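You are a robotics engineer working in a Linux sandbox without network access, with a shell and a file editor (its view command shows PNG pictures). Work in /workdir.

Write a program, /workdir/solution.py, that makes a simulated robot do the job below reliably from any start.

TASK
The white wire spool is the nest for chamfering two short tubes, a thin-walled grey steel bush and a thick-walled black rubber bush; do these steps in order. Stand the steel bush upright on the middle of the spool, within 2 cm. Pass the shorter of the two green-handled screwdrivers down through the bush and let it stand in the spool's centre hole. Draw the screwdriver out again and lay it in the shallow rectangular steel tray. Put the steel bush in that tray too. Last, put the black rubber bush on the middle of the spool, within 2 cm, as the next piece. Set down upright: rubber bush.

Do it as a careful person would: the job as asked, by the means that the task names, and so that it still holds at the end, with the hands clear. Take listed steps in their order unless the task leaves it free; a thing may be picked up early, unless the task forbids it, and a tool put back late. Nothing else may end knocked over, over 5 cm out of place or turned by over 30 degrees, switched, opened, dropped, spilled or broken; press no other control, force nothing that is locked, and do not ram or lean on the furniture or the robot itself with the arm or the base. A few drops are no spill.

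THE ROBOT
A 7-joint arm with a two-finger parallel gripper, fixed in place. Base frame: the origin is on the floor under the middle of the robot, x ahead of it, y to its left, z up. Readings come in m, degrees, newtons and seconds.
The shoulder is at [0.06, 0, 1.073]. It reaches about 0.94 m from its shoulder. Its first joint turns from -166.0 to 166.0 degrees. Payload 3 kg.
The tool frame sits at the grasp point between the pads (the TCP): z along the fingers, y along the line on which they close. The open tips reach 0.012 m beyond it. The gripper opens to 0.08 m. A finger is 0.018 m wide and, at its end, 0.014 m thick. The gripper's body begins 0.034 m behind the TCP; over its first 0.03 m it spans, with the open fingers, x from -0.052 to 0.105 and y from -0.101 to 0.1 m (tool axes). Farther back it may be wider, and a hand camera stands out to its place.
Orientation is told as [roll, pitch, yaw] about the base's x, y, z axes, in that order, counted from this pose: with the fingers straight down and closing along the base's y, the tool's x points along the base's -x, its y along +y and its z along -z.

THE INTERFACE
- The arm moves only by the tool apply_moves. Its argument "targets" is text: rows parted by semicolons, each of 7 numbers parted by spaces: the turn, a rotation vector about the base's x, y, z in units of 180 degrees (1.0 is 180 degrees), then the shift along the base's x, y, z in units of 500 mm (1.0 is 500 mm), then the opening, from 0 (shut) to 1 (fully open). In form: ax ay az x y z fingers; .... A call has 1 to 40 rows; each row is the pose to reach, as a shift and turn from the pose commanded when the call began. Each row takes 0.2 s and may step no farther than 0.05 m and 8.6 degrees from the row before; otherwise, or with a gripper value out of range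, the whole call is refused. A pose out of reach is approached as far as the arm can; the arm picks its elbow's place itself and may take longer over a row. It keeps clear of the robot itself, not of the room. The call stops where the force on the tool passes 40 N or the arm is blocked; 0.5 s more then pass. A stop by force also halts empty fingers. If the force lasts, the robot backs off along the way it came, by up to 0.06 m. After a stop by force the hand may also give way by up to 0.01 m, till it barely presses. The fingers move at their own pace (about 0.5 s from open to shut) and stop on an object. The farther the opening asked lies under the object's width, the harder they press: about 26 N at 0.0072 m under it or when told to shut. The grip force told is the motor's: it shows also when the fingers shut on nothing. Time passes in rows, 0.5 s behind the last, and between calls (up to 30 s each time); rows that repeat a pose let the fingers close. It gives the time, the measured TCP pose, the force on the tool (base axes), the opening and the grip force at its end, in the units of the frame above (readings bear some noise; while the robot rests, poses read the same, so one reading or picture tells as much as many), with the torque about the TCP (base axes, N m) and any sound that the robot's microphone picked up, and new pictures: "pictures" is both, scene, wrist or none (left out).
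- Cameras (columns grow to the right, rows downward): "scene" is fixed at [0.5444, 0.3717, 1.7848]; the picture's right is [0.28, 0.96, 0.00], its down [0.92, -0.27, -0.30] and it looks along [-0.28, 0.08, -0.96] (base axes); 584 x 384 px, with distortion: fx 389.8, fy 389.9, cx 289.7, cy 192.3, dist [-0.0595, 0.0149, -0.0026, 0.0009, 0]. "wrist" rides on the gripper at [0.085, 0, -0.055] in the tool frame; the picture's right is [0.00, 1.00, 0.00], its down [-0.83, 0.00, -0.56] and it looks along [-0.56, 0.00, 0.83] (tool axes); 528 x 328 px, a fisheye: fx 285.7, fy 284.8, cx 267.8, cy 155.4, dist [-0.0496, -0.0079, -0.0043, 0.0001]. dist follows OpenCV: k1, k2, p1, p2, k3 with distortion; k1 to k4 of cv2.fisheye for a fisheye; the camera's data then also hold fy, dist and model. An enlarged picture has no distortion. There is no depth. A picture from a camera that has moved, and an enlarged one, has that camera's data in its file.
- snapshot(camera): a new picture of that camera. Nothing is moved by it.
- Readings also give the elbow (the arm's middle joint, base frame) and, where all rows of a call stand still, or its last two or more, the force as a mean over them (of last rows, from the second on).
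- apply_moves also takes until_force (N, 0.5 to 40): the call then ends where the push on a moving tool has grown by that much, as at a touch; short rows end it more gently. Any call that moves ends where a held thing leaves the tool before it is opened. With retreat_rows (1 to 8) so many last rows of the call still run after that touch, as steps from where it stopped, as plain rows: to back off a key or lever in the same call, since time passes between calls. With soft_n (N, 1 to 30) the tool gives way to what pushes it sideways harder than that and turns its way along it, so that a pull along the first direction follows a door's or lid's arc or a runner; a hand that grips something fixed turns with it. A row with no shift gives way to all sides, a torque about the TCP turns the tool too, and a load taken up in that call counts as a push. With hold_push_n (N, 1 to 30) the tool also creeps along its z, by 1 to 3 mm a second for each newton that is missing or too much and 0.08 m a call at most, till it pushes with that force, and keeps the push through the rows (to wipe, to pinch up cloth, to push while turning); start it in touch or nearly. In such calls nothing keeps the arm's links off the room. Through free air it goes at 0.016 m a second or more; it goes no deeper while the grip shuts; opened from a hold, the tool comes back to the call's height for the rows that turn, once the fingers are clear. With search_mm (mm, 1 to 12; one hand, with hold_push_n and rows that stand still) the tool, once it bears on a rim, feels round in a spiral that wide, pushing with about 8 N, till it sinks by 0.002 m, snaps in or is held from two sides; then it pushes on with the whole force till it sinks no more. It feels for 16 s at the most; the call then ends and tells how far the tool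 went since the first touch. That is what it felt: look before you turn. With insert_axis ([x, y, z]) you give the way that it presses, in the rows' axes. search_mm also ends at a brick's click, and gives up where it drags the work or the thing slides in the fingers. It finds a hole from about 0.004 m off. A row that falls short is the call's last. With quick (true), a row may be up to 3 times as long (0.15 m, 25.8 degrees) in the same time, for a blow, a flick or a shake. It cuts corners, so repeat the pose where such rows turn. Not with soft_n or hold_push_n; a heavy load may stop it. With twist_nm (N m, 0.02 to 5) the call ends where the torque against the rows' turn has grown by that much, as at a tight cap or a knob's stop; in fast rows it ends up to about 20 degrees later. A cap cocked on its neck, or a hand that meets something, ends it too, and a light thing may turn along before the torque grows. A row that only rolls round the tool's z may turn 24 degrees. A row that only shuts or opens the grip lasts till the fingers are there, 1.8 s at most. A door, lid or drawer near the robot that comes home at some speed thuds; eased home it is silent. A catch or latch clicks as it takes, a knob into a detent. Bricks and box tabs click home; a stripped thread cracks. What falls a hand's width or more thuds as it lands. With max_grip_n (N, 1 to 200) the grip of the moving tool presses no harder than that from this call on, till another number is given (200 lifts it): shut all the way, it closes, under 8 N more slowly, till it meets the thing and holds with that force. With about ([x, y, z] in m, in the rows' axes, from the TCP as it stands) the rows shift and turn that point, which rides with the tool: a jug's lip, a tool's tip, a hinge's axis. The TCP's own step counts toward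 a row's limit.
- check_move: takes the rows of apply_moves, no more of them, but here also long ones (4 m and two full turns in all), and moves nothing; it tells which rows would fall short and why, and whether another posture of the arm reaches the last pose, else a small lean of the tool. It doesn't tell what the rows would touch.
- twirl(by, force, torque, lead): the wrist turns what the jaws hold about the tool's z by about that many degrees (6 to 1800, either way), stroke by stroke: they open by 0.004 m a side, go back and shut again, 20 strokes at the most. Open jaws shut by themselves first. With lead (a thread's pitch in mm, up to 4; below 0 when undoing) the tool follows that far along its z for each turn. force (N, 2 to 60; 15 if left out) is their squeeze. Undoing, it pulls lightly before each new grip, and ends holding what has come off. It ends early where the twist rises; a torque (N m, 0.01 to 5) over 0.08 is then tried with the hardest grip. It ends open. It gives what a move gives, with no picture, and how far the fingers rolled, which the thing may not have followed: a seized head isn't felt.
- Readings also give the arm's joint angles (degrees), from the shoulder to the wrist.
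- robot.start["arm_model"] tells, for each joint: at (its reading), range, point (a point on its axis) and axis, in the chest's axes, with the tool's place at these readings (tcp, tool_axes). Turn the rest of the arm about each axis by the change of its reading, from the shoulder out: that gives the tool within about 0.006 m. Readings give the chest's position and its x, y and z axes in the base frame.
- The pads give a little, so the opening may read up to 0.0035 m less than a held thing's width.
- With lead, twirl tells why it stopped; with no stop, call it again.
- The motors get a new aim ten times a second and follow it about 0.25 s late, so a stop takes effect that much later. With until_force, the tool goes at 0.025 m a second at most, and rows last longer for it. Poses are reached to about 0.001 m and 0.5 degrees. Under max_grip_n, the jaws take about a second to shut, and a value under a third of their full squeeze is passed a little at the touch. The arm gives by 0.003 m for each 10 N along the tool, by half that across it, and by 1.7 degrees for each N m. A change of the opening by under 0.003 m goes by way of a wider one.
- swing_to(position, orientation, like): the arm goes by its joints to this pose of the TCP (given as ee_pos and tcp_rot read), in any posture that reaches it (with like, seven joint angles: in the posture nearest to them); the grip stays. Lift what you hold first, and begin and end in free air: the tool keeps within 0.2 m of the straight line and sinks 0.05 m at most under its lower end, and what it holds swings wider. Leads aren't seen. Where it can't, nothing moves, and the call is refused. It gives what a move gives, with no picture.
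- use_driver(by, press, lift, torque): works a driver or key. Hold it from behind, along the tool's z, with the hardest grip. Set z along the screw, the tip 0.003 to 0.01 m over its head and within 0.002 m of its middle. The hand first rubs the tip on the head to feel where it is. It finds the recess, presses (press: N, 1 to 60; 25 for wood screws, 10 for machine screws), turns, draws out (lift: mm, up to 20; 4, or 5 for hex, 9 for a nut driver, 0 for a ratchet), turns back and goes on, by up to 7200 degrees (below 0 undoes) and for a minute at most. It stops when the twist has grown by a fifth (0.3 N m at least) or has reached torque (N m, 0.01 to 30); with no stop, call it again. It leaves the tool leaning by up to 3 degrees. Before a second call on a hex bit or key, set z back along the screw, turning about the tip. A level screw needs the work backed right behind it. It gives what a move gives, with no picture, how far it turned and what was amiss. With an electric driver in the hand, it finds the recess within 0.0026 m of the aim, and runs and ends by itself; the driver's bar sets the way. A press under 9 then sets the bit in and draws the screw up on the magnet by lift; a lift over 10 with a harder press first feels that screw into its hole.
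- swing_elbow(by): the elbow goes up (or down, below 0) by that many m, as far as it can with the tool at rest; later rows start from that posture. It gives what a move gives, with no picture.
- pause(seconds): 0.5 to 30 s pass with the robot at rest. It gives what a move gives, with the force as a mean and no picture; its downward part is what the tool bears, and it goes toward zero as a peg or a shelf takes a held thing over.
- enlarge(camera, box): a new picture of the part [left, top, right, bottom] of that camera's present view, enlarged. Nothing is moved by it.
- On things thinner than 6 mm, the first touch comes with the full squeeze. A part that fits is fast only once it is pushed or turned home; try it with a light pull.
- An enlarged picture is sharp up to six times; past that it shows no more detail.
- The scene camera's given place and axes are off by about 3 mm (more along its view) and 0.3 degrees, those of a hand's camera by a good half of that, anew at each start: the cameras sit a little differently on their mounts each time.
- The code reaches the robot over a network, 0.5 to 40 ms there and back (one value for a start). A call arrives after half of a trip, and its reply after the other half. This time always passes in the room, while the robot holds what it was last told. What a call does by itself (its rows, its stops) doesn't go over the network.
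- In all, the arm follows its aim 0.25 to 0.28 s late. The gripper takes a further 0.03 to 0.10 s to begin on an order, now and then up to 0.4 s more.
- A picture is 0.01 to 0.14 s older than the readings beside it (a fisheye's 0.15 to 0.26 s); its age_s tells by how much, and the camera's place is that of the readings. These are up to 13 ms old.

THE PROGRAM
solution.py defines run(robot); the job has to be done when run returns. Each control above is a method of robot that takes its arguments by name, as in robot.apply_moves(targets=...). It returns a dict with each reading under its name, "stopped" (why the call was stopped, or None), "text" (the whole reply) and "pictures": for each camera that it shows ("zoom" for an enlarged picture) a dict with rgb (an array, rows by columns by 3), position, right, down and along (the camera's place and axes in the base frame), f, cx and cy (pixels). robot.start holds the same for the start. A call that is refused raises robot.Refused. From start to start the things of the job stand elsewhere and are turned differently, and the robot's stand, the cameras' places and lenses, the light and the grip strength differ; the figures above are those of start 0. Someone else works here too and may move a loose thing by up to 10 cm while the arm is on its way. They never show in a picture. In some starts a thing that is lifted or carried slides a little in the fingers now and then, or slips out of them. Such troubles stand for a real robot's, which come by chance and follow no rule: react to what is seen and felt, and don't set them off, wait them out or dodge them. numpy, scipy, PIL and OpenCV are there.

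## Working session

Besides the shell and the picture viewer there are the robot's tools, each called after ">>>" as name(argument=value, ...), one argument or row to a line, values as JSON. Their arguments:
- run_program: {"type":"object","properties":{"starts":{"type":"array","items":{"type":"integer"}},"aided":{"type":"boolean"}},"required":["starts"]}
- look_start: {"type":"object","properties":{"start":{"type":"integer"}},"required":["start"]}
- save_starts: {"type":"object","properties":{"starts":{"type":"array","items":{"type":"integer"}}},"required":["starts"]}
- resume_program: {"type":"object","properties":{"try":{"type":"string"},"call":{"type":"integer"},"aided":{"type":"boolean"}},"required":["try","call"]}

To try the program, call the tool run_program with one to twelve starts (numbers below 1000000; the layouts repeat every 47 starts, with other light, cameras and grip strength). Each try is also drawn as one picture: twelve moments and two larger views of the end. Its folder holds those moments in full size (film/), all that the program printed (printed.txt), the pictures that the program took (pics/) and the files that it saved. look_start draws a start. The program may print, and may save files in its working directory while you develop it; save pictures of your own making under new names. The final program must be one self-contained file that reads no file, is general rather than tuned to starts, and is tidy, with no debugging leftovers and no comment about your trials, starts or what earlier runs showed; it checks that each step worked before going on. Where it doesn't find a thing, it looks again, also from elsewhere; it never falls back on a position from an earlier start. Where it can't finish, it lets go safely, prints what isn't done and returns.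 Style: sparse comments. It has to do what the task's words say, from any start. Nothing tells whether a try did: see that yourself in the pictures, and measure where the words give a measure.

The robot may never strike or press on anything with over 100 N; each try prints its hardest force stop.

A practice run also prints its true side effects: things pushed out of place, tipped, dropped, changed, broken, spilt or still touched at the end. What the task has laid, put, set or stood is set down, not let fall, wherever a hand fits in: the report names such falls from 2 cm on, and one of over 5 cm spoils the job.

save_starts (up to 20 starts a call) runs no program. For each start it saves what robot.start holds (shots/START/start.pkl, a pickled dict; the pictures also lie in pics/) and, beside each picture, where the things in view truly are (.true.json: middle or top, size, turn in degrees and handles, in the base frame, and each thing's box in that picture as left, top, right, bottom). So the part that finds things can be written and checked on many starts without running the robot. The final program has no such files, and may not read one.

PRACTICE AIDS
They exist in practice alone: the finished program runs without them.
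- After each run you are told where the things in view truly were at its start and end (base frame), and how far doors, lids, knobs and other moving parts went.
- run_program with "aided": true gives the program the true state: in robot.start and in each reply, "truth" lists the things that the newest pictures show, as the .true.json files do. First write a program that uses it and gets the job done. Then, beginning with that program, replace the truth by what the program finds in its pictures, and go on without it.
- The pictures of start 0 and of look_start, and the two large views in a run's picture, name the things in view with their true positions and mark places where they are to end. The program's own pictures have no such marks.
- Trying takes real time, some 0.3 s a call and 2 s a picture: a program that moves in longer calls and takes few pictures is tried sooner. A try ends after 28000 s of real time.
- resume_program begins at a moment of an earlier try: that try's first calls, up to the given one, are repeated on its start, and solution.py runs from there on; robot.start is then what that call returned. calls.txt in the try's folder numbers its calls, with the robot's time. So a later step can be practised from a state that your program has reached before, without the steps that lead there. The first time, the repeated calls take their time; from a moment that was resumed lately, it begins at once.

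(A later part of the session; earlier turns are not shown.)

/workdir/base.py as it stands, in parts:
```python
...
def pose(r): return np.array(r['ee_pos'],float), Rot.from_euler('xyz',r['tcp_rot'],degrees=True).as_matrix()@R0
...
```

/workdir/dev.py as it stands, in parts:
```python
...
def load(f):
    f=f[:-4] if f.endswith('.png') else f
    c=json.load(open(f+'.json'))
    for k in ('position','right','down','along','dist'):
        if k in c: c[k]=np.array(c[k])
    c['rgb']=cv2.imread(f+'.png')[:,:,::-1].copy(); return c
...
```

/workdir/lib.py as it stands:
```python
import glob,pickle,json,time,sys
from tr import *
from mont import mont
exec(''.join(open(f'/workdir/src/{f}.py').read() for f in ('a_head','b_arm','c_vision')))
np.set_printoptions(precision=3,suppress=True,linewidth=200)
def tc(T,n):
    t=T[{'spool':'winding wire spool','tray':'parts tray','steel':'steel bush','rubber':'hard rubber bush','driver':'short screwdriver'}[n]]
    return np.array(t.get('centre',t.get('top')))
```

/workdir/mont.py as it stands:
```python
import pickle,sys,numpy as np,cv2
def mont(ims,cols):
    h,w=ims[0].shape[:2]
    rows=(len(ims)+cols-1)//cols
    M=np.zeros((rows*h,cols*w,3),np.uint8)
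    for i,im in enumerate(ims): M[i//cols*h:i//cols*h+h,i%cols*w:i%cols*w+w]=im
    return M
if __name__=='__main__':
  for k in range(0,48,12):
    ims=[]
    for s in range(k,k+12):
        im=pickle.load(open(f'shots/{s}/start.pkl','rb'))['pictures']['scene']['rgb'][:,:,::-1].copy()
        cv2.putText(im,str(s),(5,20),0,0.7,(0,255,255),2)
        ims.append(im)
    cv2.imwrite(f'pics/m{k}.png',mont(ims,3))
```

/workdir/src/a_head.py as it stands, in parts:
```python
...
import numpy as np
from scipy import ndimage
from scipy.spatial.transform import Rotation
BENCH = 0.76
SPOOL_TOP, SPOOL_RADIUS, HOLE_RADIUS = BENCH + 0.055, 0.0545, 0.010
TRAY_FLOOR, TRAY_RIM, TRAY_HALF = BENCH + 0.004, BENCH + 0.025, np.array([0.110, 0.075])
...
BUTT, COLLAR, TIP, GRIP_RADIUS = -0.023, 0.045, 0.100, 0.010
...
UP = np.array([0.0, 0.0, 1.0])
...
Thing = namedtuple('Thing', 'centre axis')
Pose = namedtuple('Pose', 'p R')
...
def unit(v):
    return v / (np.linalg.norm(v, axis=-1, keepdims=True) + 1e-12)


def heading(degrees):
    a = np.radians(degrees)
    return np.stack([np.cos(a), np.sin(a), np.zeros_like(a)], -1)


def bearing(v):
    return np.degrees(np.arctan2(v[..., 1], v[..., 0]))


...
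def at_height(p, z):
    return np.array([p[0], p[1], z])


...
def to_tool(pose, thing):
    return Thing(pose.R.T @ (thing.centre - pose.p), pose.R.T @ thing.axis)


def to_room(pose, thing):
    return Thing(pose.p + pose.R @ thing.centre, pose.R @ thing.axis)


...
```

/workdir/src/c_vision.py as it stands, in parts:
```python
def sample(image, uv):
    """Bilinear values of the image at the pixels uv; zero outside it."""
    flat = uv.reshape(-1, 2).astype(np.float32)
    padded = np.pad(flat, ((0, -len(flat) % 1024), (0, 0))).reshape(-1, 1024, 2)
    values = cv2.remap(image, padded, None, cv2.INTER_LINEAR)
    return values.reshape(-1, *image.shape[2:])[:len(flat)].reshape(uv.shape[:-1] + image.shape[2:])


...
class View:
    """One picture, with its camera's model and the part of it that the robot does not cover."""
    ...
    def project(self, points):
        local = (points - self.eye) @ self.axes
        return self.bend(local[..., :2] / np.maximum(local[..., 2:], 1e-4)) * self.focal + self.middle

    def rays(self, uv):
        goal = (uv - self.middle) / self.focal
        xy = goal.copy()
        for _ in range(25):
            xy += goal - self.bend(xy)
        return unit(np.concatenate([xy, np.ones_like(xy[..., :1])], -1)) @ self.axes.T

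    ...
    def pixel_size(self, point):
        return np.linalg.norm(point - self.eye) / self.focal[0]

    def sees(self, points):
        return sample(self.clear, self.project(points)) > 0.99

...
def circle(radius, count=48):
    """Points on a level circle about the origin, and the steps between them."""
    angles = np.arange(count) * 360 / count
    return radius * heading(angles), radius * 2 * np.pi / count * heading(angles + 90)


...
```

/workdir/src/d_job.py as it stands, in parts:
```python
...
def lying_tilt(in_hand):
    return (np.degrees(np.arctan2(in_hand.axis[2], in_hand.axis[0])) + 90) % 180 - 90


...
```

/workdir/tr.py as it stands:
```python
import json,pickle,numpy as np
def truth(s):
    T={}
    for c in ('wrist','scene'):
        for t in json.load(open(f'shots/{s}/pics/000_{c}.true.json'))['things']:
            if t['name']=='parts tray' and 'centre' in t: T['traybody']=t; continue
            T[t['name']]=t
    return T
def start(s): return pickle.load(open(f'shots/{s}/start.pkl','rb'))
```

View /workdir/pics/a.png

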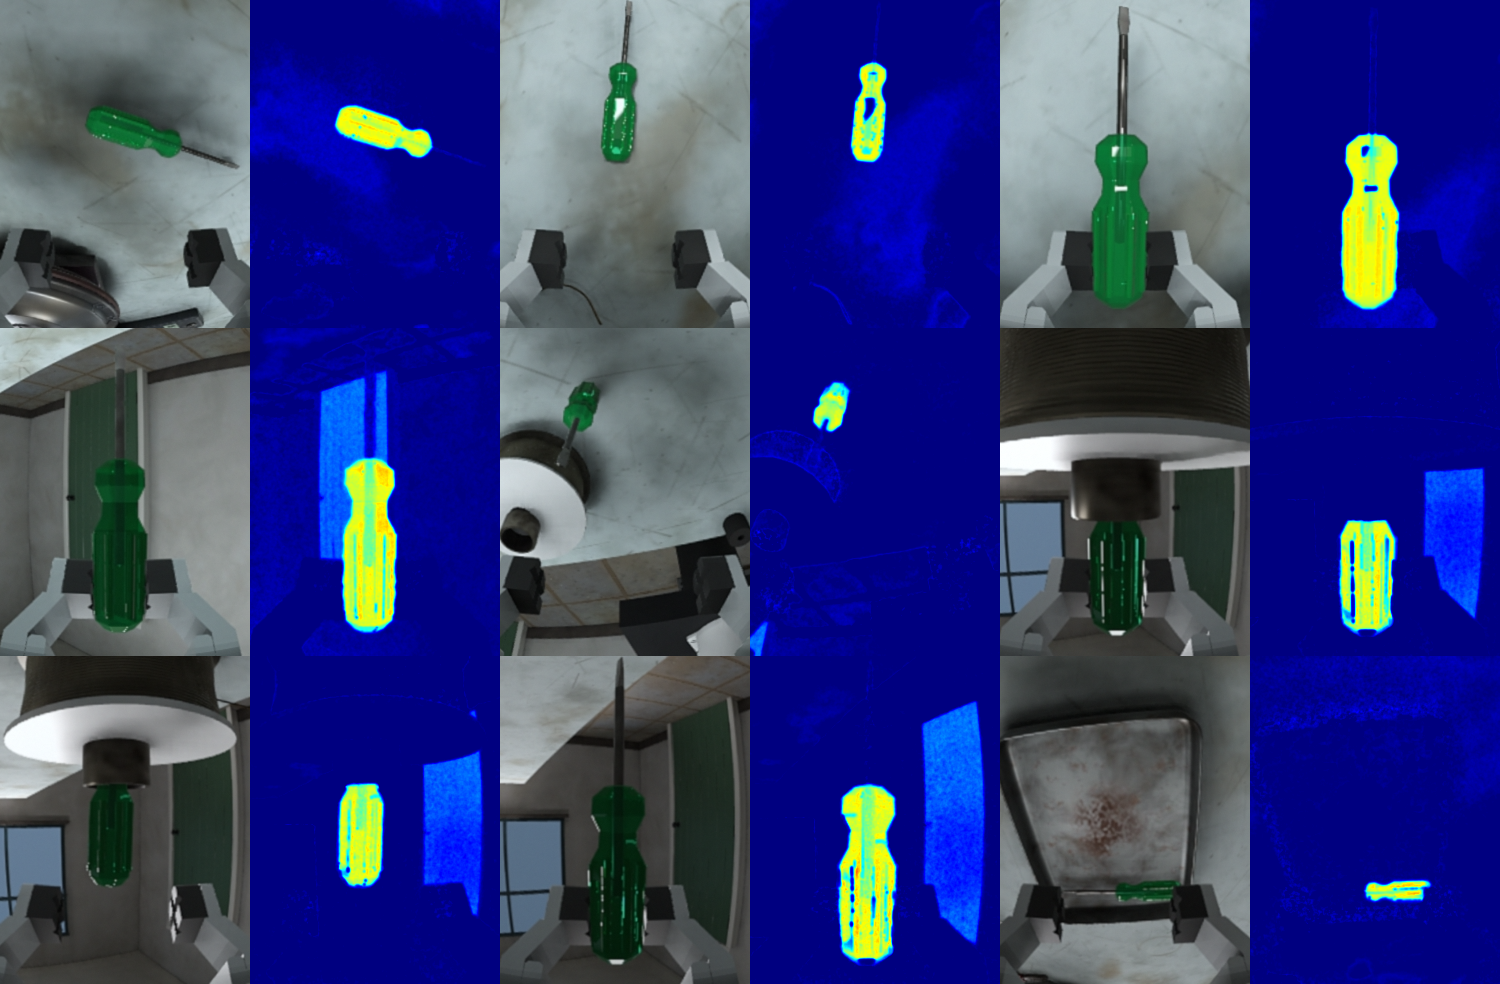

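```bash
cd /workdir && cat > src/c2_driver.py <<'E'


# The handle as a chain of spheres: place along the axis, radius.
HANDLE_KNOTS = np.array([(-0.0175, 0.0055), (-0.0135, 0.0096), (0.0120, 0.0098), (0.0200, 0.0077), (0.0265, 0.0065),
                         (0.0310, 0.0078), (0.0360, 0.0093), (0.0400, 0.0055)])
HANDLE_ALONG = np.linspace(HANDLE_KNOTS[0, 0], HANDLE_KNOTS[-1, 0], 30)
HANDLE_RADII = np.interp(HANDLE_ALONG, *HANDLE_KNOTS.T)

Blob = namedtuple('Blob', 'view rays whole')


def green_blobs(view):
    """Vividly green patches, each as the rays through its outline and the share of that in view."""
    smooth = cv2.GaussianBlur(view.rgb, (0, 0), 0.6)
    green = (smooth[..., 1] - smooth[..., [0, 2]].max(-1)) / (smooth[..., 1] + 6)
    mask = (cv2.resize(green, None, fx=2, fy=2) > 0.28).astype(np.uint8)
    mask = cv2.morphologyEx(mask, cv2.MORPH_CLOSE, cv2.getStructuringElement(cv2.MORPH_ELLIPSE, (13, 13)))
    labels, count = ndimage.label(mask)
    vivid = ndimage.mean(cv2.resize(green, None, fx=2, fy=2) > 0.38, labels, np.arange(count) + 1)
    clear = cv2.erode(view.clear, np.ones((3, 3), np.uint8))
    blobs = []
    for label in np.nonzero(vivid > 0.2)[0] + 1:
        outline = cv2.findContours((labels == label).astype(np.uint8), cv2.RETR_EXTERNAL, cv2.CHAIN_APPROX_NONE)[0][0]
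        uv = outline[::len(outline) // 120 + 1, 0] / 2 - 0.25
        seen = sample(clear, uv) > 0.99
        if len(outline) > 40 and seen.sum() > 20:
            blobs.append(Blob(view, view.rays(uv[seen]), seen.mean()))
    return blobs


def handle_gaps(blob, thing):
    """By how much each ray of the outline misses the handle's surface."""
    offsets = thing.centre + HANDLE_ALONG[:, None] * thing.axis - blob.view.eye
    misses = np.sqrt(np.maximum(np.sum(offsets ** 2, 1) - (blob.rays @ offsets.T) ** 2, 0))
    return (misses - HANDLE_RADII).min(1)


def fit_handle(blobs, model, start, slack=None):
    """Least-squares pose `model(x)` of the screwdriver, held near `start` by `slack`, and its score."""
    start = np.array(start, float)

    def gaps(x):
        return np.concatenate([handle_gaps(blob, model(x)) for blob in blobs]) / tolerance

    def residuals(x):
        misfit = gaps(x)
        return np.r_[misfit / (1 + misfit ** 2) ** 0.3, [] if slack is None else (x - start) / slack]

    tolerance = 0.0006 + 0.3 * blobs[0].view.pixel_size(model(start).centre)
    x = optimize.least_squares(residuals, start, x_scale='jac', diff_step=None, max_nfev=40).x
    return np.mean(1 / (1 + (gaps(x) / 1.5) ** 2)), model(x)
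E
sed -i 's/^from scipy import ndimage/from scipy import ndimage, optimize/' src/a_head.py
sed -i "s/'c_vision')/'c_vision','c2_driver')/" lib.py
cat > t2.py <<'E'
from lib import *
def tdr(e):
    t=[t for t in e['truth'] if t['name']=='short screwdriver']
    return t[-1] if t else None
ims=[]
for r in ('008_start0','008_start1'):
    L=pickle.load(open(f'runs/{r}/log.pkl','rb'))
    for i,e in enumerate(L):
        if e['held']!='driver': continue
        v=View(e['cam']); pose=Pose(e['p'],e['R']); ih=Thing(*e['in_hand'])
        B=max(green_blobs(v),key=lambda b:len(b.rays))
        def model(x): return to_room(pose,Thing(x[:3],unit(np.array([np.cos(x[3]),x[4],np.sin(x[3])]))))
        t0=time.time()
        sc,th=fit_handle([B],model,[*ih.centre,np.arctan2(ih.axis[2],ih.axis[0]),0],np.array([.02,.01,.02,.3,.1]))
        f=to_tool(pose,th); t=tdr(e)
        mid=pose.R.T@(np.array(t['centre'])-pose.p)
        print(r,i,'sc %.2f'%sc,'c',f.centre*1e3,'ang %.1f'%lying_tilt(f) if 0 else 'ang %.1f'%np.degrees(np.arctan2(f.axis[2],f.axis[0])),'mid fit',(f.centre+.0385*f.axis)*1e3,'true',mid*1e3,'tip',(f.centre+.1*f.axis)*1e3,t.get('foot_top_z'),'%.2f'%(time.time()-t0))
        im=cv2.resize(e['cam']['rgb'][:,:,::-1],None,fx=2,fy=2,interpolation=cv2.INTER_CUBIC)
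        side=unit(np.cross(th.axis,th.centre-v.eye))
        P=np.vstack([th.centre+HANDLE_ALONG[:,None]*th.axis+k*HANDLE_RADII[:,None]*side for k in (1,-1)]+[th.centre+s*th.axis for s in (BUTT,COLLAR,TIP)])
        for u in v.project(P): cv2.circle(im,(int(u[0]*2+.5),int(u[1]*2+.5)),2,(0,0,255),-1)
        ims.append(im[:,430:650])
cv2.imwrite('pics/a.png',mont(ims,7))
E
python t2.py
```

```text
008_start0 10 sc 0.87 c [-4.268 -0.912  7.613] ang 38.5 mid fit [25.883 -0.976 31.554] true [28.474 -0.072 28.727] tip [74.047 -1.079 69.796] [0.8, 0.82] 0.01
008_start0 14 sc 0.87 c [-2.197 -1.172  9.638] ang 41.4 mid fit [26.704 -1.    35.073] true [29.339  0.143 30.953] tip [72.87  -0.723 75.704] [0.798, 0.818] 0.01
008_start0 15 sc 0.82 c [-1.854 -0.978  9.66 ] ang 41.7 mid fit [26.887 -1.001 35.277] true [29.221  0.377 30.802] tip [72.797 -1.038 76.197] [0.839, 0.926] 0.01
008_start0 16 sc 0.88 c [-2.418 -0.652 11.599] ang 38.2 mid fit [27.847 -0.237 35.392] true [29.26   0.288 30.37 ] tip [76.193  0.427 73.398] [0.86, 0.982] 0.01
008_start0 17 sc 0.77 c [-2.439 -0.438 11.784] ang 38.6 mid fit [27.66   0.148 35.783] true [29.265  0.604 30.364] tip [75.74   1.085 74.119] [0.76, 0.883] 0.02
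008_start0 19 sc 1.00 c [ 81.799  -9.418 -38.822] ang 114.4 mid fit [ 65.927 -10.782  -3.772] true [30.288  0.983 30.348] tip [ 40.573 -12.96   52.216] [0.857, 0.98] 0.03
008_start0 20 sc 1.00 c [ 80.778   9.456 -39.636] ang 114.6 mid fit [64.783 11.11  -4.656] true [30.355  0.103 29.468] tip [39.231 13.753 51.223] [0.942, 1.01] 0.02
008_start0 21 sc 1.00 c [ 82.179  -8.955 -39.021] ang 114.3 mid fit [ 66.349 -10.311  -3.952] true [30.564  0.773 29.101] tip [ 41.063 -12.477  52.067] [0.763, 0.887] 0.03
008_start1 7 sc 0.87 c [-1.489  0.672  9.485] ang 41.2 mid fit [27.474  1.447 34.838] true [27.431  0.452 31.096] tip [73.74   2.684 75.337] [0.798, 0.818] 0.01
008_start1 8 sc 0.89 c [ 0.806 -0.004  8.99 ] ang 56.5 mid fit [22.029  0.515 41.108] true [25.659  0.148 33.855] tip [55.929  1.345 92.414] [0.833, 0.926] 0.01
008_start1 9 sc 0.92 c [-1.409  0.001 12.389] ang 45.1 mid fit [25.786  0.159 39.641] true [25.731  0.306 35.909] tip [69.227  0.413 83.173] [0.86, 0.984] 0.01
008_start1 10 sc 0.91 c [-1.277  0.114 12.41 ] ang 44.4 mid fit [26.244  0.286 39.332] true [25.656  0.536 36.666] tip [70.207  0.561 82.338] [0.815, 0.939] 0.01
```

View /workdir/pics/a.png

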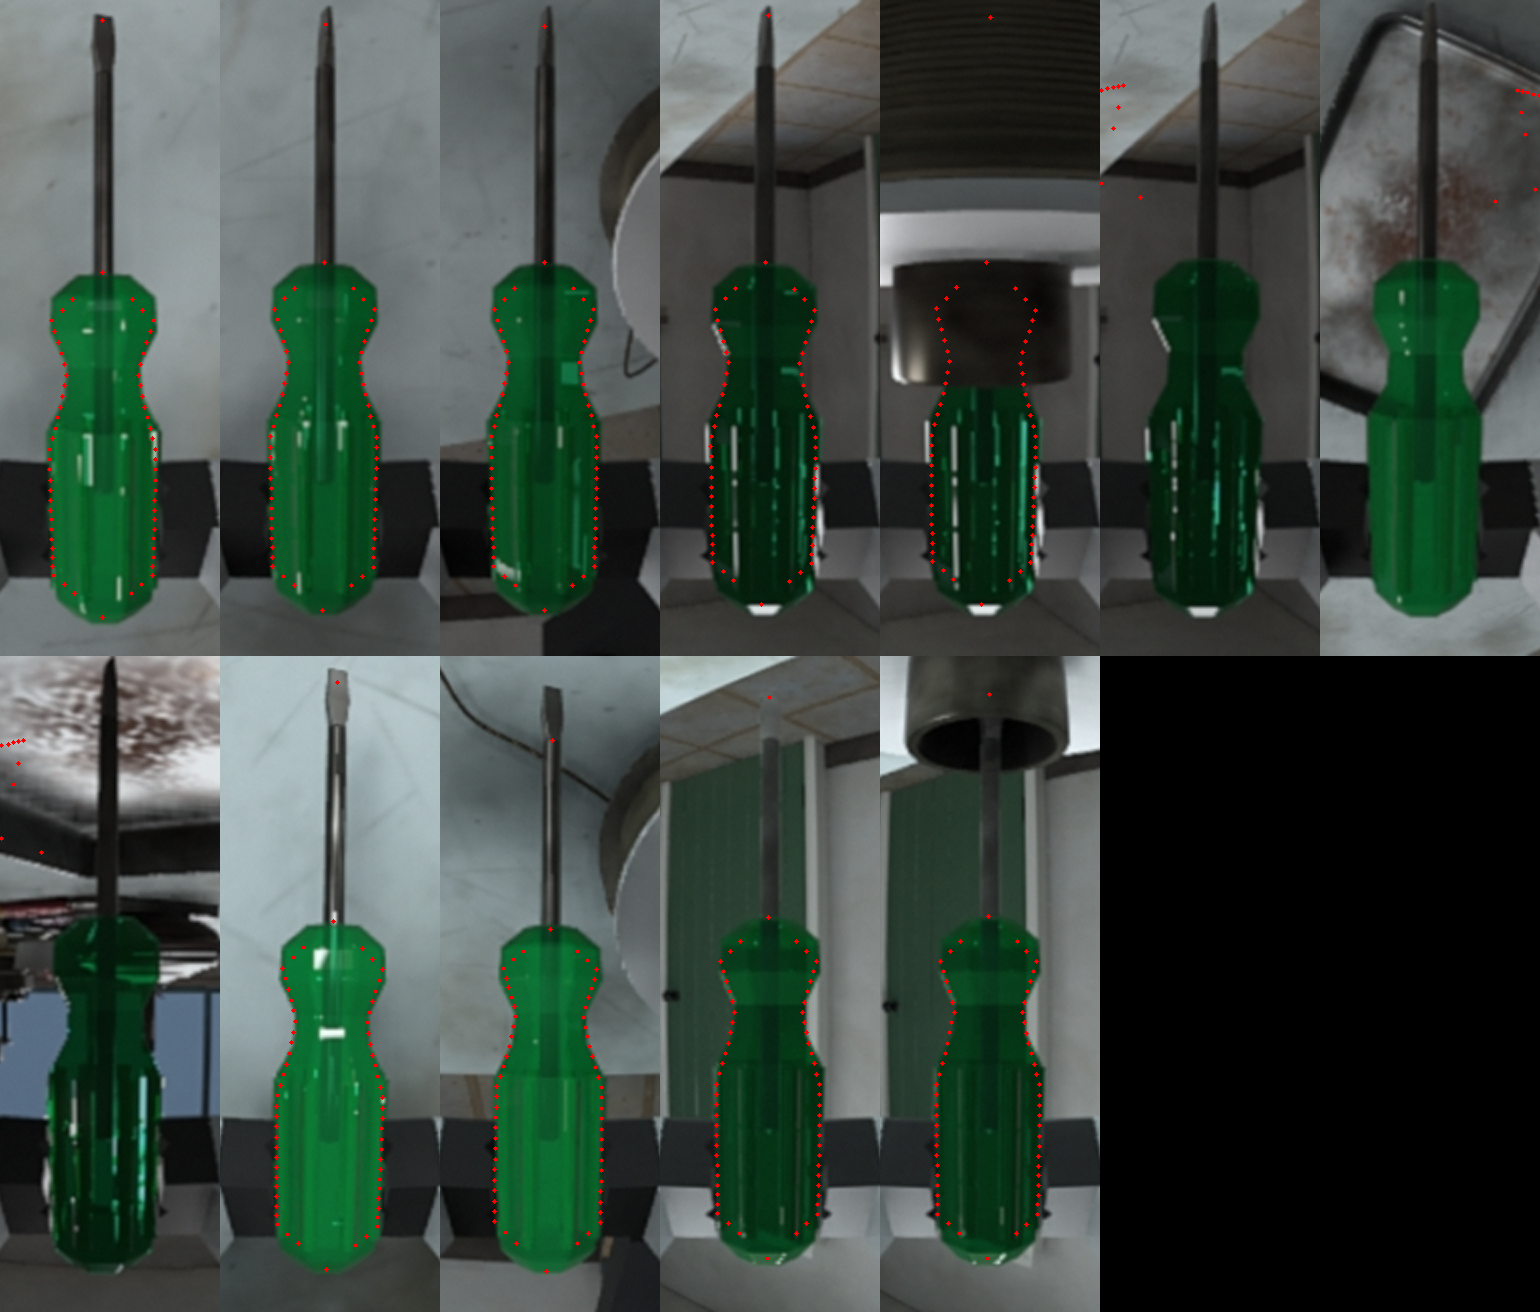

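```bash
cd /workdir && cat > src/c2_driver.py <<'E'


# The handle as a chain of spheres: place along the axis, radius.
HANDLE_KNOTS = np.array([(-0.0175, 0.0055), (-0.0135, 0.0098), (0.0130, 0.0100), (0.0200, 0.0079), (0.0265, 0.0067),
                         (0.0310, 0.0080), (0.0360, 0.0094), (0.0395, 0.0058)])
HANDLE_ALONG = np.linspace(HANDLE_KNOTS[0, 0], HANDLE_KNOTS[-1, 0], 30)
HANDLE_RADII = np.interp(HANDLE_ALONG, *HANDLE_KNOTS.T)
BLADE = 0.011

Blob = namedtuple('Blob', 'view rays whole')


def greenness(view):
    smooth = cv2.GaussianBlur(view.rgb, (0, 0), 0.6)
    return (smooth[..., 1] - smooth[..., [0, 2]].max(-1)) / (smooth[..., 1] + 6)


def green_blobs(view):
    """Vividly green patches, each as the rays through its outline and the share of that in view."""
    green = cv2.resize(greenness(view), None, fx=2, fy=2)
    disc = cv2.getStructuringElement(cv2.MORPH_ELLIPSE, (13, 13))
    labels, _ = ndimage.label(cv2.morphologyEx((green > 0.28).astype(np.uint8), cv2.MORPH_CLOSE, disc))
    clear = cv2.erode(view.clear, np.ones((3, 3), np.uint8))
    blobs = []
    for label in np.unique(labels[green > 0.36]):
        outline = cv2.findContours((labels == label).astype(np.uint8), cv2.RETR_EXTERNAL, cv2.CHAIN_APPROX_NONE)[0][0]
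        uv = outline[::len(outline) // 120 + 1, 0] / 2 - 0.25
        seen = sample(clear, uv) > 0.99
        if seen.sum() > 30 and np.mean(green[labels == label] > 0.36) > 0.15:
            blobs.append(Blob(view, view.rays(uv[seen]), seen.mean()))
    return blobs


def handle_gaps(blob, thing):
    """By how much each ray of the outline misses the handle's surface."""
    offsets = thing.centre + HANDLE_ALONG[:, None] * thing.axis - blob.view.eye
    misses = np.sqrt(np.maximum(np.sum(offsets ** 2, 1) - (blob.rays @ offsets.T) ** 2, 0))
    return (misses - HANDLE_RADII).min(1)


def shaft_shows(view, thing):
    """How well edges run along the two sides of the screwdriver's shaft."""
    along = thing.centre + np.linspace(COLLAR + 0.005, TIP - BLADE, 20)[:, None] * thing.axis
    side = unit(np.cross(thing.axis, thing.centre - view.eye))
    half = max(0.002, 1.1 * view.pixel_size(thing.centre))
    lines = [np.vstack([along + (shift + k) * side for k in (half, -half)]) for shift in np.linspace(-0.003, 0.003, 13)]
    return view.fit(np.array(lines), 0.002 * thing.axis, 0.7)[0].max()


def fit_handle(blobs, model, start, slack=np.inf):
    """The pose `model(x)` that best explains the blobs, with x held near `start` by `slack`, and its score."""
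    def gaps(x):
        return np.concatenate([handle_gaps(blob, model(start + x)) for blob in blobs]) / tolerance

    def residuals(x):
        misfit = gaps(x)
        return np.r_[misfit / (1 + misfit ** 2) ** 0.3, x / slack]

    tolerance = 0.0007 + 0.25 * blobs[0].view.pixel_size(model(start).centre)
    x = optimize.least_squares(residuals, 0 * start, x_scale='jac', max_nfev=30).x
    thing, score = model(start + x), np.mean(1 / (1 + (gaps(x) / 1.5) ** 2))
    for blob in blobs:
        sights = unit(thing.centre + HANDLE_ALONG[:, None] * thing.axis - blob.view.eye)
        reached = np.arccos(np.minimum(1, (blob.rays @ sights.T).max(0))) * np.linalg.norm(thing.centre - blob.view.eye)
        score -= 0.5 * np.mean((reached > 0.014) & blob.view.sees(blob.view.eye + sights)) / len(blobs)
    return score + 0.1 * np.mean([shaft_shows(blob.view, thing) for blob in blobs]), thing


def blob_points(blob, z):
    return blob.view.eye + blob.rays * (z - blob.view.eye[2]) / np.minimum(blob.rays[:, 2:], -1e-3)


def lying_driver(blob, floor):
    def model(x):
        return Thing(at_height(x, floor + GRIP_RADIUS), heading(100 * x[2]))

    points = blob_points(blob, floor + GRIP_RADIUS)
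    middle = points.mean(0)
    way = bearing(np.linalg.svd(points - middle, full_matrices=False)[2][0])
    starts = [np.r_[(middle - 0.011 * heading(angle))[:2], angle / 100] for angle in (way, way + 180)]
    return max((fit_handle([blob], model, start) for start in starts), key=lambda fit: fit[0])


def standing_driver(blob, spool):
    def model(x):
        tip = at_height(x, BENCH)
        axis = unit(tip - at_height(x[2:], SPOOL_TOP))
        return Thing(tip - TIP * axis, axis)

    return fit_handle([blob], model, np.tile(spool.centre[:2], 2), 0.002)


def leaning_driver(blobs):
    """The screwdriver in any pose, from its blobs in two views."""
    def model(x):
        return Thing(x[:3], unit(x[3:]))

    across = [np.eye(3) - np.outer(*[unit(blob.rays.mean(0))] * 2) for blob in blobs]
    middle = np.linalg.lstsq(sum(across), sum(a @ blob.view.eye for a, blob in zip(across, blobs)), rcond=None)[0]
    axes = [UP, -UP, *heading(np.arange(0, 360, 60))]
    return max((fit_handle(blobs, model, np.r_[middle - 0.011 * axis, axis], 1.0) for axis in axes), key=lambda fit: fit[0])


def run_end(evidence):
    """Index at which a run of positive evidence, begun at the first entry, is most likely over."""
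    return np.argmax(np.cumsum(np.clip(evidence, -1, 1)))


def held_driver(view, pose, in_hand):
    """The screwdriver's pose in the tool frame, from where its butt, collar and tip show."""
    thing, step = to_room(pose, in_hand), 0.0003
    along, across = np.arange(-0.05, 0.135, step), np.arange(-0.016, 0.0161, step)
    strip = thing.centre + along[:, None, None] * thing.axis + across[:, None] * pose.R[:, 1]
    uv, seen = view.project(strip), view.sees(strip[:, len(across) // 2])
    green = sample(greenness(view), uv) > 0.3
    thick = green.sum(1) * step
    if thick.sum() * step < 0.0004:
        return None
    middle = int(np.average(np.arange(len(along)), weights=thick))
    ends = [middle - run_end((thick[middle::-1] - 0.006) / 0.004), middle + run_end((thick[middle:] - 0.006) / 0.004)]
    marks = [(i, station) for i, station in zip(ends, (BUTT + 0.0005, COLLAR)) if seen[max(0, i - 6):i + 6].all()]
    side = np.average(across, weights=green.sum(0))

    # The shaft differs from what lies on both sides of it.
    shade = ndimage.uniform_filter(sample(view.shade, uv), 3)[ends[1] + 10:]
    left, right = (shade - np.roll(shade, shift, 1) for shift in (14, -14))
    stands_out = np.where(left * right > 0, np.minimum(np.abs(left), np.abs(right)), 0)
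    near = np.abs(across - side) < 0.005
    column = np.argmax(ndimage.uniform_filter1d(stands_out[40:110].mean(0), 7) * near)
    profile = stands_out[:, max(0, column - 4):column + 5].max(1)
    end = ends[1] + 10 + run_end(profile / 0.12 - 1)
    choices = [[]]
    if end > ends[1] + 70 and end + 8 < len(along) and seen[end + 8]:
        choices += [[(end, TIP - 0.0005)], [(end, TIP - BLADE)]]

    eye = pose.R.T @ (view.eye - pose.p)
    angle = np.arctan2(in_hand.axis[2], in_hand.axis[0])

    def model(x):
        axis = np.array([np.cos(angle + x[2]), (across[column] - side) / 0.07 * (len(choices) > 1), np.sin(angle + x[2])])
        return Thing(in_hand.centre + [x[0], side, x[1]], unit(axis + [0, in_hand.axis[1], 0]))

    def residuals(x, marks):
        centre, axis = model(x)
        sights = [(unit(in_hand.centre + along[i] * in_hand.axis - eye), centre + station * axis - eye) for i, station in marks]
        return np.r_[[np.cross(*pair)[1] / 0.0006 for pair in sights], x / [0.004, 0.004, 0.12]]

    fits = [optimize.least_squares(residuals, np.zeros(3), args=(marks + more,), x_scale=[1, 1, 20]) for more in choices]
    best = np.argmin([fit.cost + doubt for fit, doubt in zip(fits, (6.0, 0.0, 1.0))])
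    return model(fits[best].x), best, [along[i] for i in ends + [end]]
E
cat > t2.py <<'E'
from lib import *
def tdr(e):
    t=[t for t in e['truth'] if t['name']=='short screwdriver']
    return t[-1] if t else None
for r in ('008_start0','008_start1'):
    L=pickle.load(open(f'runs/{r}/log.pkl','rb'))
    for i,e in enumerate(L):
        v=View(e['cam']); pose=Pose(e['p'],e['R']); t=tdr(e)
        if e['held']=='driver':
            ih=Thing(*e['in_hand'])
            if i>=19: ih=Thing(np.array([-.002,0,.006]),np.array([.819,0,.574]))
            t0=time.time()
            f,b,m=held_driver(v,pose,ih)
            mid=pose.R.T@(np.array(t['centre'])-pose.p)
            print(r,i,b,np.array(m)*1e3,'c',f.centre*1e3,'ang %.1f'%np.degrees(np.arctan2(f.axis[2],f.axis[0])),'mid err',(f.centre+.0385*f.axis-mid)*1e3,'tip',(f.centre+.1*f.axis)*1e3,'%.2f'%(time.time()-t0))
print()
for r in ('007_start0','008_start0','008_start1'):
    L=pickle.load(open(f'runs/{r}/log.pkl','rb'))
    for i,e in enumerate(L):
        v=View(e['cam']); pose=Pose(e['p'],e['R']); t=tdr(e)
        if e['held']!='driver' and t and (e['tag'] in('driver','after')):
            t0=time.time()
            for B in green_blobs(v):
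                sc,th=lying_driver(B,BENCH if t['foot_top_z'][0]<.762 else TRAY_FLOOR)
                s2,th2=standing_driver(B,Thing(*e['things']['spool']))
                print(r,i,'%.2f whole %.2f'%(sc,B.whole),(th.centre+.0385*th.axis-t['centre'])*1e3,'%.1f'%((bearing(th.axis)-t['yaw']+180)%360-180),t['foot_top_z'],'| %.2f'%s2,(th2.centre+.0385*th2.axis-t['centre'])*1e3,'%.2f'%(time.time()-t0))
L=pickle.load(open(f'runs/008_start1/log.pkl','rb'))
for a,b in ((13,14),(13,16),(5,6)):
    Bs=[max(green_blobs(View(L[k]['cam'])),key=lambda b:len(b.rays)) for k in (a,b)]
    t0=time.time(); print(leaning_driver(Bs),tdr(L[a])['centre'],time.time()-t0)
E
python t2.py
```

```text
008_start0 10 1 [-23.9  43.6  97.3] c [-4.553 -0.924  6.148] ang 35.7 mid err [-1.778 -0.564 -0.091] tip [76.612 -0.175 64.558] 0.02
008_start0 14 0 [-22.7  44.5 100. ] c [-3.157 -1.113  8.118] ang 34.8 mid err [-0.867 -1.256 -0.883] tip [78.994 -1.113 65.137] 0.01
008_start0 15 0 [-22.7  44.8  98.8] c [-2.736 -0.993  7.975] ang 34.9 mid err [-0.4   -1.37  -0.773] tip [79.231 -0.993 65.258] 0.01
008_start0 16 0 [-19.1  45.7 101.5] c [-3.549 -0.275 11.06 ] ang 31.9 mid err [-0.106 -0.563  1.007] tip [81.393 -0.275 63.832] 0.02
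008_start0 17 0 [-19.1  24.4  27.4] c [-11.33   -0.081   4.563] ang -0.1 mid err [ -2.095  -0.685 -25.902] tip [88.67  -0.081  4.301] 0.02
008_start0 19 0 [-17.9  46.9 100. ] c [-1.999 -0.035  9.638] ang 31.9 mid err [ 0.401 -1.018 -0.37 ] tip [82.906 -0.035 62.468] 0.01
008_start0 20 0 [-20.9  46.   99.7] c [-1.541 -0.58   7.119] ang 34.3 mid err [-0.084 -0.682 -0.662] tip [81.087 -0.58  63.446] 0.01
008_start0 21 0 [-18.8  46.9 101.2] c [-1.505  0.085  8.776] ang 32.9 mid err [ 0.251 -0.688  0.596] tip [82.442  0.085 63.117] 0.01
008_start1 7 0 [-23.3  44.5  98.8] c [-3.024  0.856  8.704] ang 35.6 mid err [0.863 0.404 0.   ] tip [78.322  0.856 66.866] 0.01
008_start1 8 1 [-24.2  43.6  93.7] c [-3.785  0.067  8.986] ang 39.5 mid err [ 0.245  0.652 -0.368] tip [73.328  1.971 72.625] 0.02
008_start1 9 0 [-20.6  46.   49.3] c [-2.557  0.057 10.74 ] ang 34.2 mid err [ 3.564 -0.249 -3.543] tip [80.176  0.057 66.912] 0.02
008_start1 10 2 [-20.3  46.   86.8] c [-2.872  0.156 12.004] ang 38.3 mid err [ 1.682 -0.521 -0.795] tip [75.594 -0.21  73.995] 0.02

007_start0 4 0.98 whole 1.00 [-0.503  0.557  0.   ] 0.2 [0.76, 0.78] | 0.00 [ 292.914 -217.636   36.214] 0.05
007_start0 5 0.58 whole 0.81 [139.109 729.308   0.   ] 69.1 [0.756, 0.784] | -0.47 [ 112.388 -101.421   47.519] 0.05
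007_start0 5 0.35 whole 1.00 [5.098 3.941 0.   ] -14.2 [0.756, 0.784] | -0.49 [ 89.867 -99.147  43.562] 0.08
007_start0 6 0.89 whole 1.00 [-0.195  1.399  0.   ] 0.1 [0.756, 0.784] | -0.47 [ 71.837 -71.328  34.219] 0.05
008_start0 5 0.90 whole 1.00 [-1.189 -1.143  0.   ] 0.4 [0.76, 0.78] | 0.00 [ 290.584 -220.198   36.997] 0.05
008_start0 6 0.96 whole 1.00 [-0.781 -0.534  0.   ] 0.1 [0.76, 0.78] | 0.00 [ 292.861 -217.705   36.198] 0.04
008_start0 7 0.96 whole 1.00 [-6.097  1.879  0.   ] -0.4 [0.76, 0.78] | -0.49 [ 241.607 -257.12    44.049] 0.06
008_start0 7 0.57 whole 0.81 [293.562 569.305   0.   ] 97.6 [0.76, 0.78] | -0.48 [ 266.389 -261.421   47.518] 0.08
008_start0 8 0.92 whole 1.00 [-0.548  1.282  0.   ] 0.1 [0.76, 0.78] | 0.00 [ 231.808 -250.775   36.267] 0.05
008_start0 9 0.94 whole 1.00 [-0.507  1.261  0.   ] 0.0 [0.76, 0.78] | 0.00 [ 231.808 -250.775   36.27 ] 0.04
008_start0 11 0.51 whole 1.00 [-54.805 -16.994   0.   ] 176.4 [0.76, 0.78] | -0.49 [ 105.293 -142.839   42.006] 0.06
008_start0 11 0.58 whole 0.81 [159.133 679.122   0.   ] 71.1 [0.76, 0.78] | -0.47 [ 132.388 -151.421   47.518] 0.08
008_start0 12 0.98 whole 1.00 [0.647 0.179 0.   ] -0.2 [0.76, 0.78] | 0.00 [  99.691 -125.256   38.468] 0.05
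008_start0 13 0.99 whole 1.00 [-0.731  1.     0.   ] -0.4 [0.76, 0.78] | -0.50 [  90.68  -134.52    35.289] 0.06
008_start0 18 0.67 whole 1.00 [ 465.056 -150.818  -51.   ] -151.9 [0.759, 0.883] | 0.79 [-1.826  0.677  0.288] 0.07
008_start0 22 0.86 whole 1.00 [-2.19  2.14 -4.  ] -0.2 [0.76, 0.788] | -0.49 [ -72.32  -191.95    30.646] 0.05
008_start1 5 0.96 whole 1.00 [-0.723  0.509  0.   ] -0.8 [0.76, 0.78] | 0.00 [ -19.649 -210.912   39.761] 0.06
008_start1 6 0.99 whole 1.00 [0.465 0.591 0.   ] -0.6 [0.76, 0.78] | -0.18 [  -6.513 -211.211   37.067] 0.05
008_start1 13 0.56 whole 1.00 [ 13.594 -11.581 -51.   ] -66.1 [0.76, 0.882] | -0.15 [-32.948  36.281 -19.444] 0.06
008_start1 14 0.34 whole 1.00 [-15.428 -14.008 -51.   ] -164.3 [0.76, 0.882] | -0.23 [-36.154  35.914 -15.36 ] 0.05
008_start1 15 0.80 whole 1.00 [ 12.21   20.552 -51.   ] 36.1 [0.76, 0.882] | -0.48 [-49.047  59.743  -9.576] 0.05
008_start1 16 0.30 whole 1.00 [ -5.435  24.711 -51.   ] 70.0 [0.76, 0.882] | -0.19 [-32.871  36.584 -16.307] 0.06
008_start1 17 0.35 whole 1.00 [-15.837 -14.066 -51.   ] -164.7 [0.76, 0.882] | -0.21 [-36.055  35.856 -15.317] 0.06
008_start1 18 0.81 whole 1.00 [-16.799 -34.09  -51.   ] -146.0 [0.76, 0.882] | -0.48 [-49.041  59.748  -9.577] 0.05
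(np.float64(0.7529222739957948), Thing(centre=array([0.588, 0.136, 0.783]), axis=array([-0.007, -0.043,  0.999]))) [0.589, 0.134, 0.821] 0.2104034423828125
(np.float64(0.7422254715550338), Thing(centre=array([0.587, 0.135, 0.783]), axis=array([ 0.041, -0.023,  0.999]))) [0.589, 0.134, 0.821] 0.3313925266265869
(np.float64(0.9636857945129665), Thing(centre=array([0.549, 0.441, 0.768]), axis=array([-0.43 ,  0.903,  0.   ]))) [0.532, 0.475, 0.77] 0.6125380992889404
```

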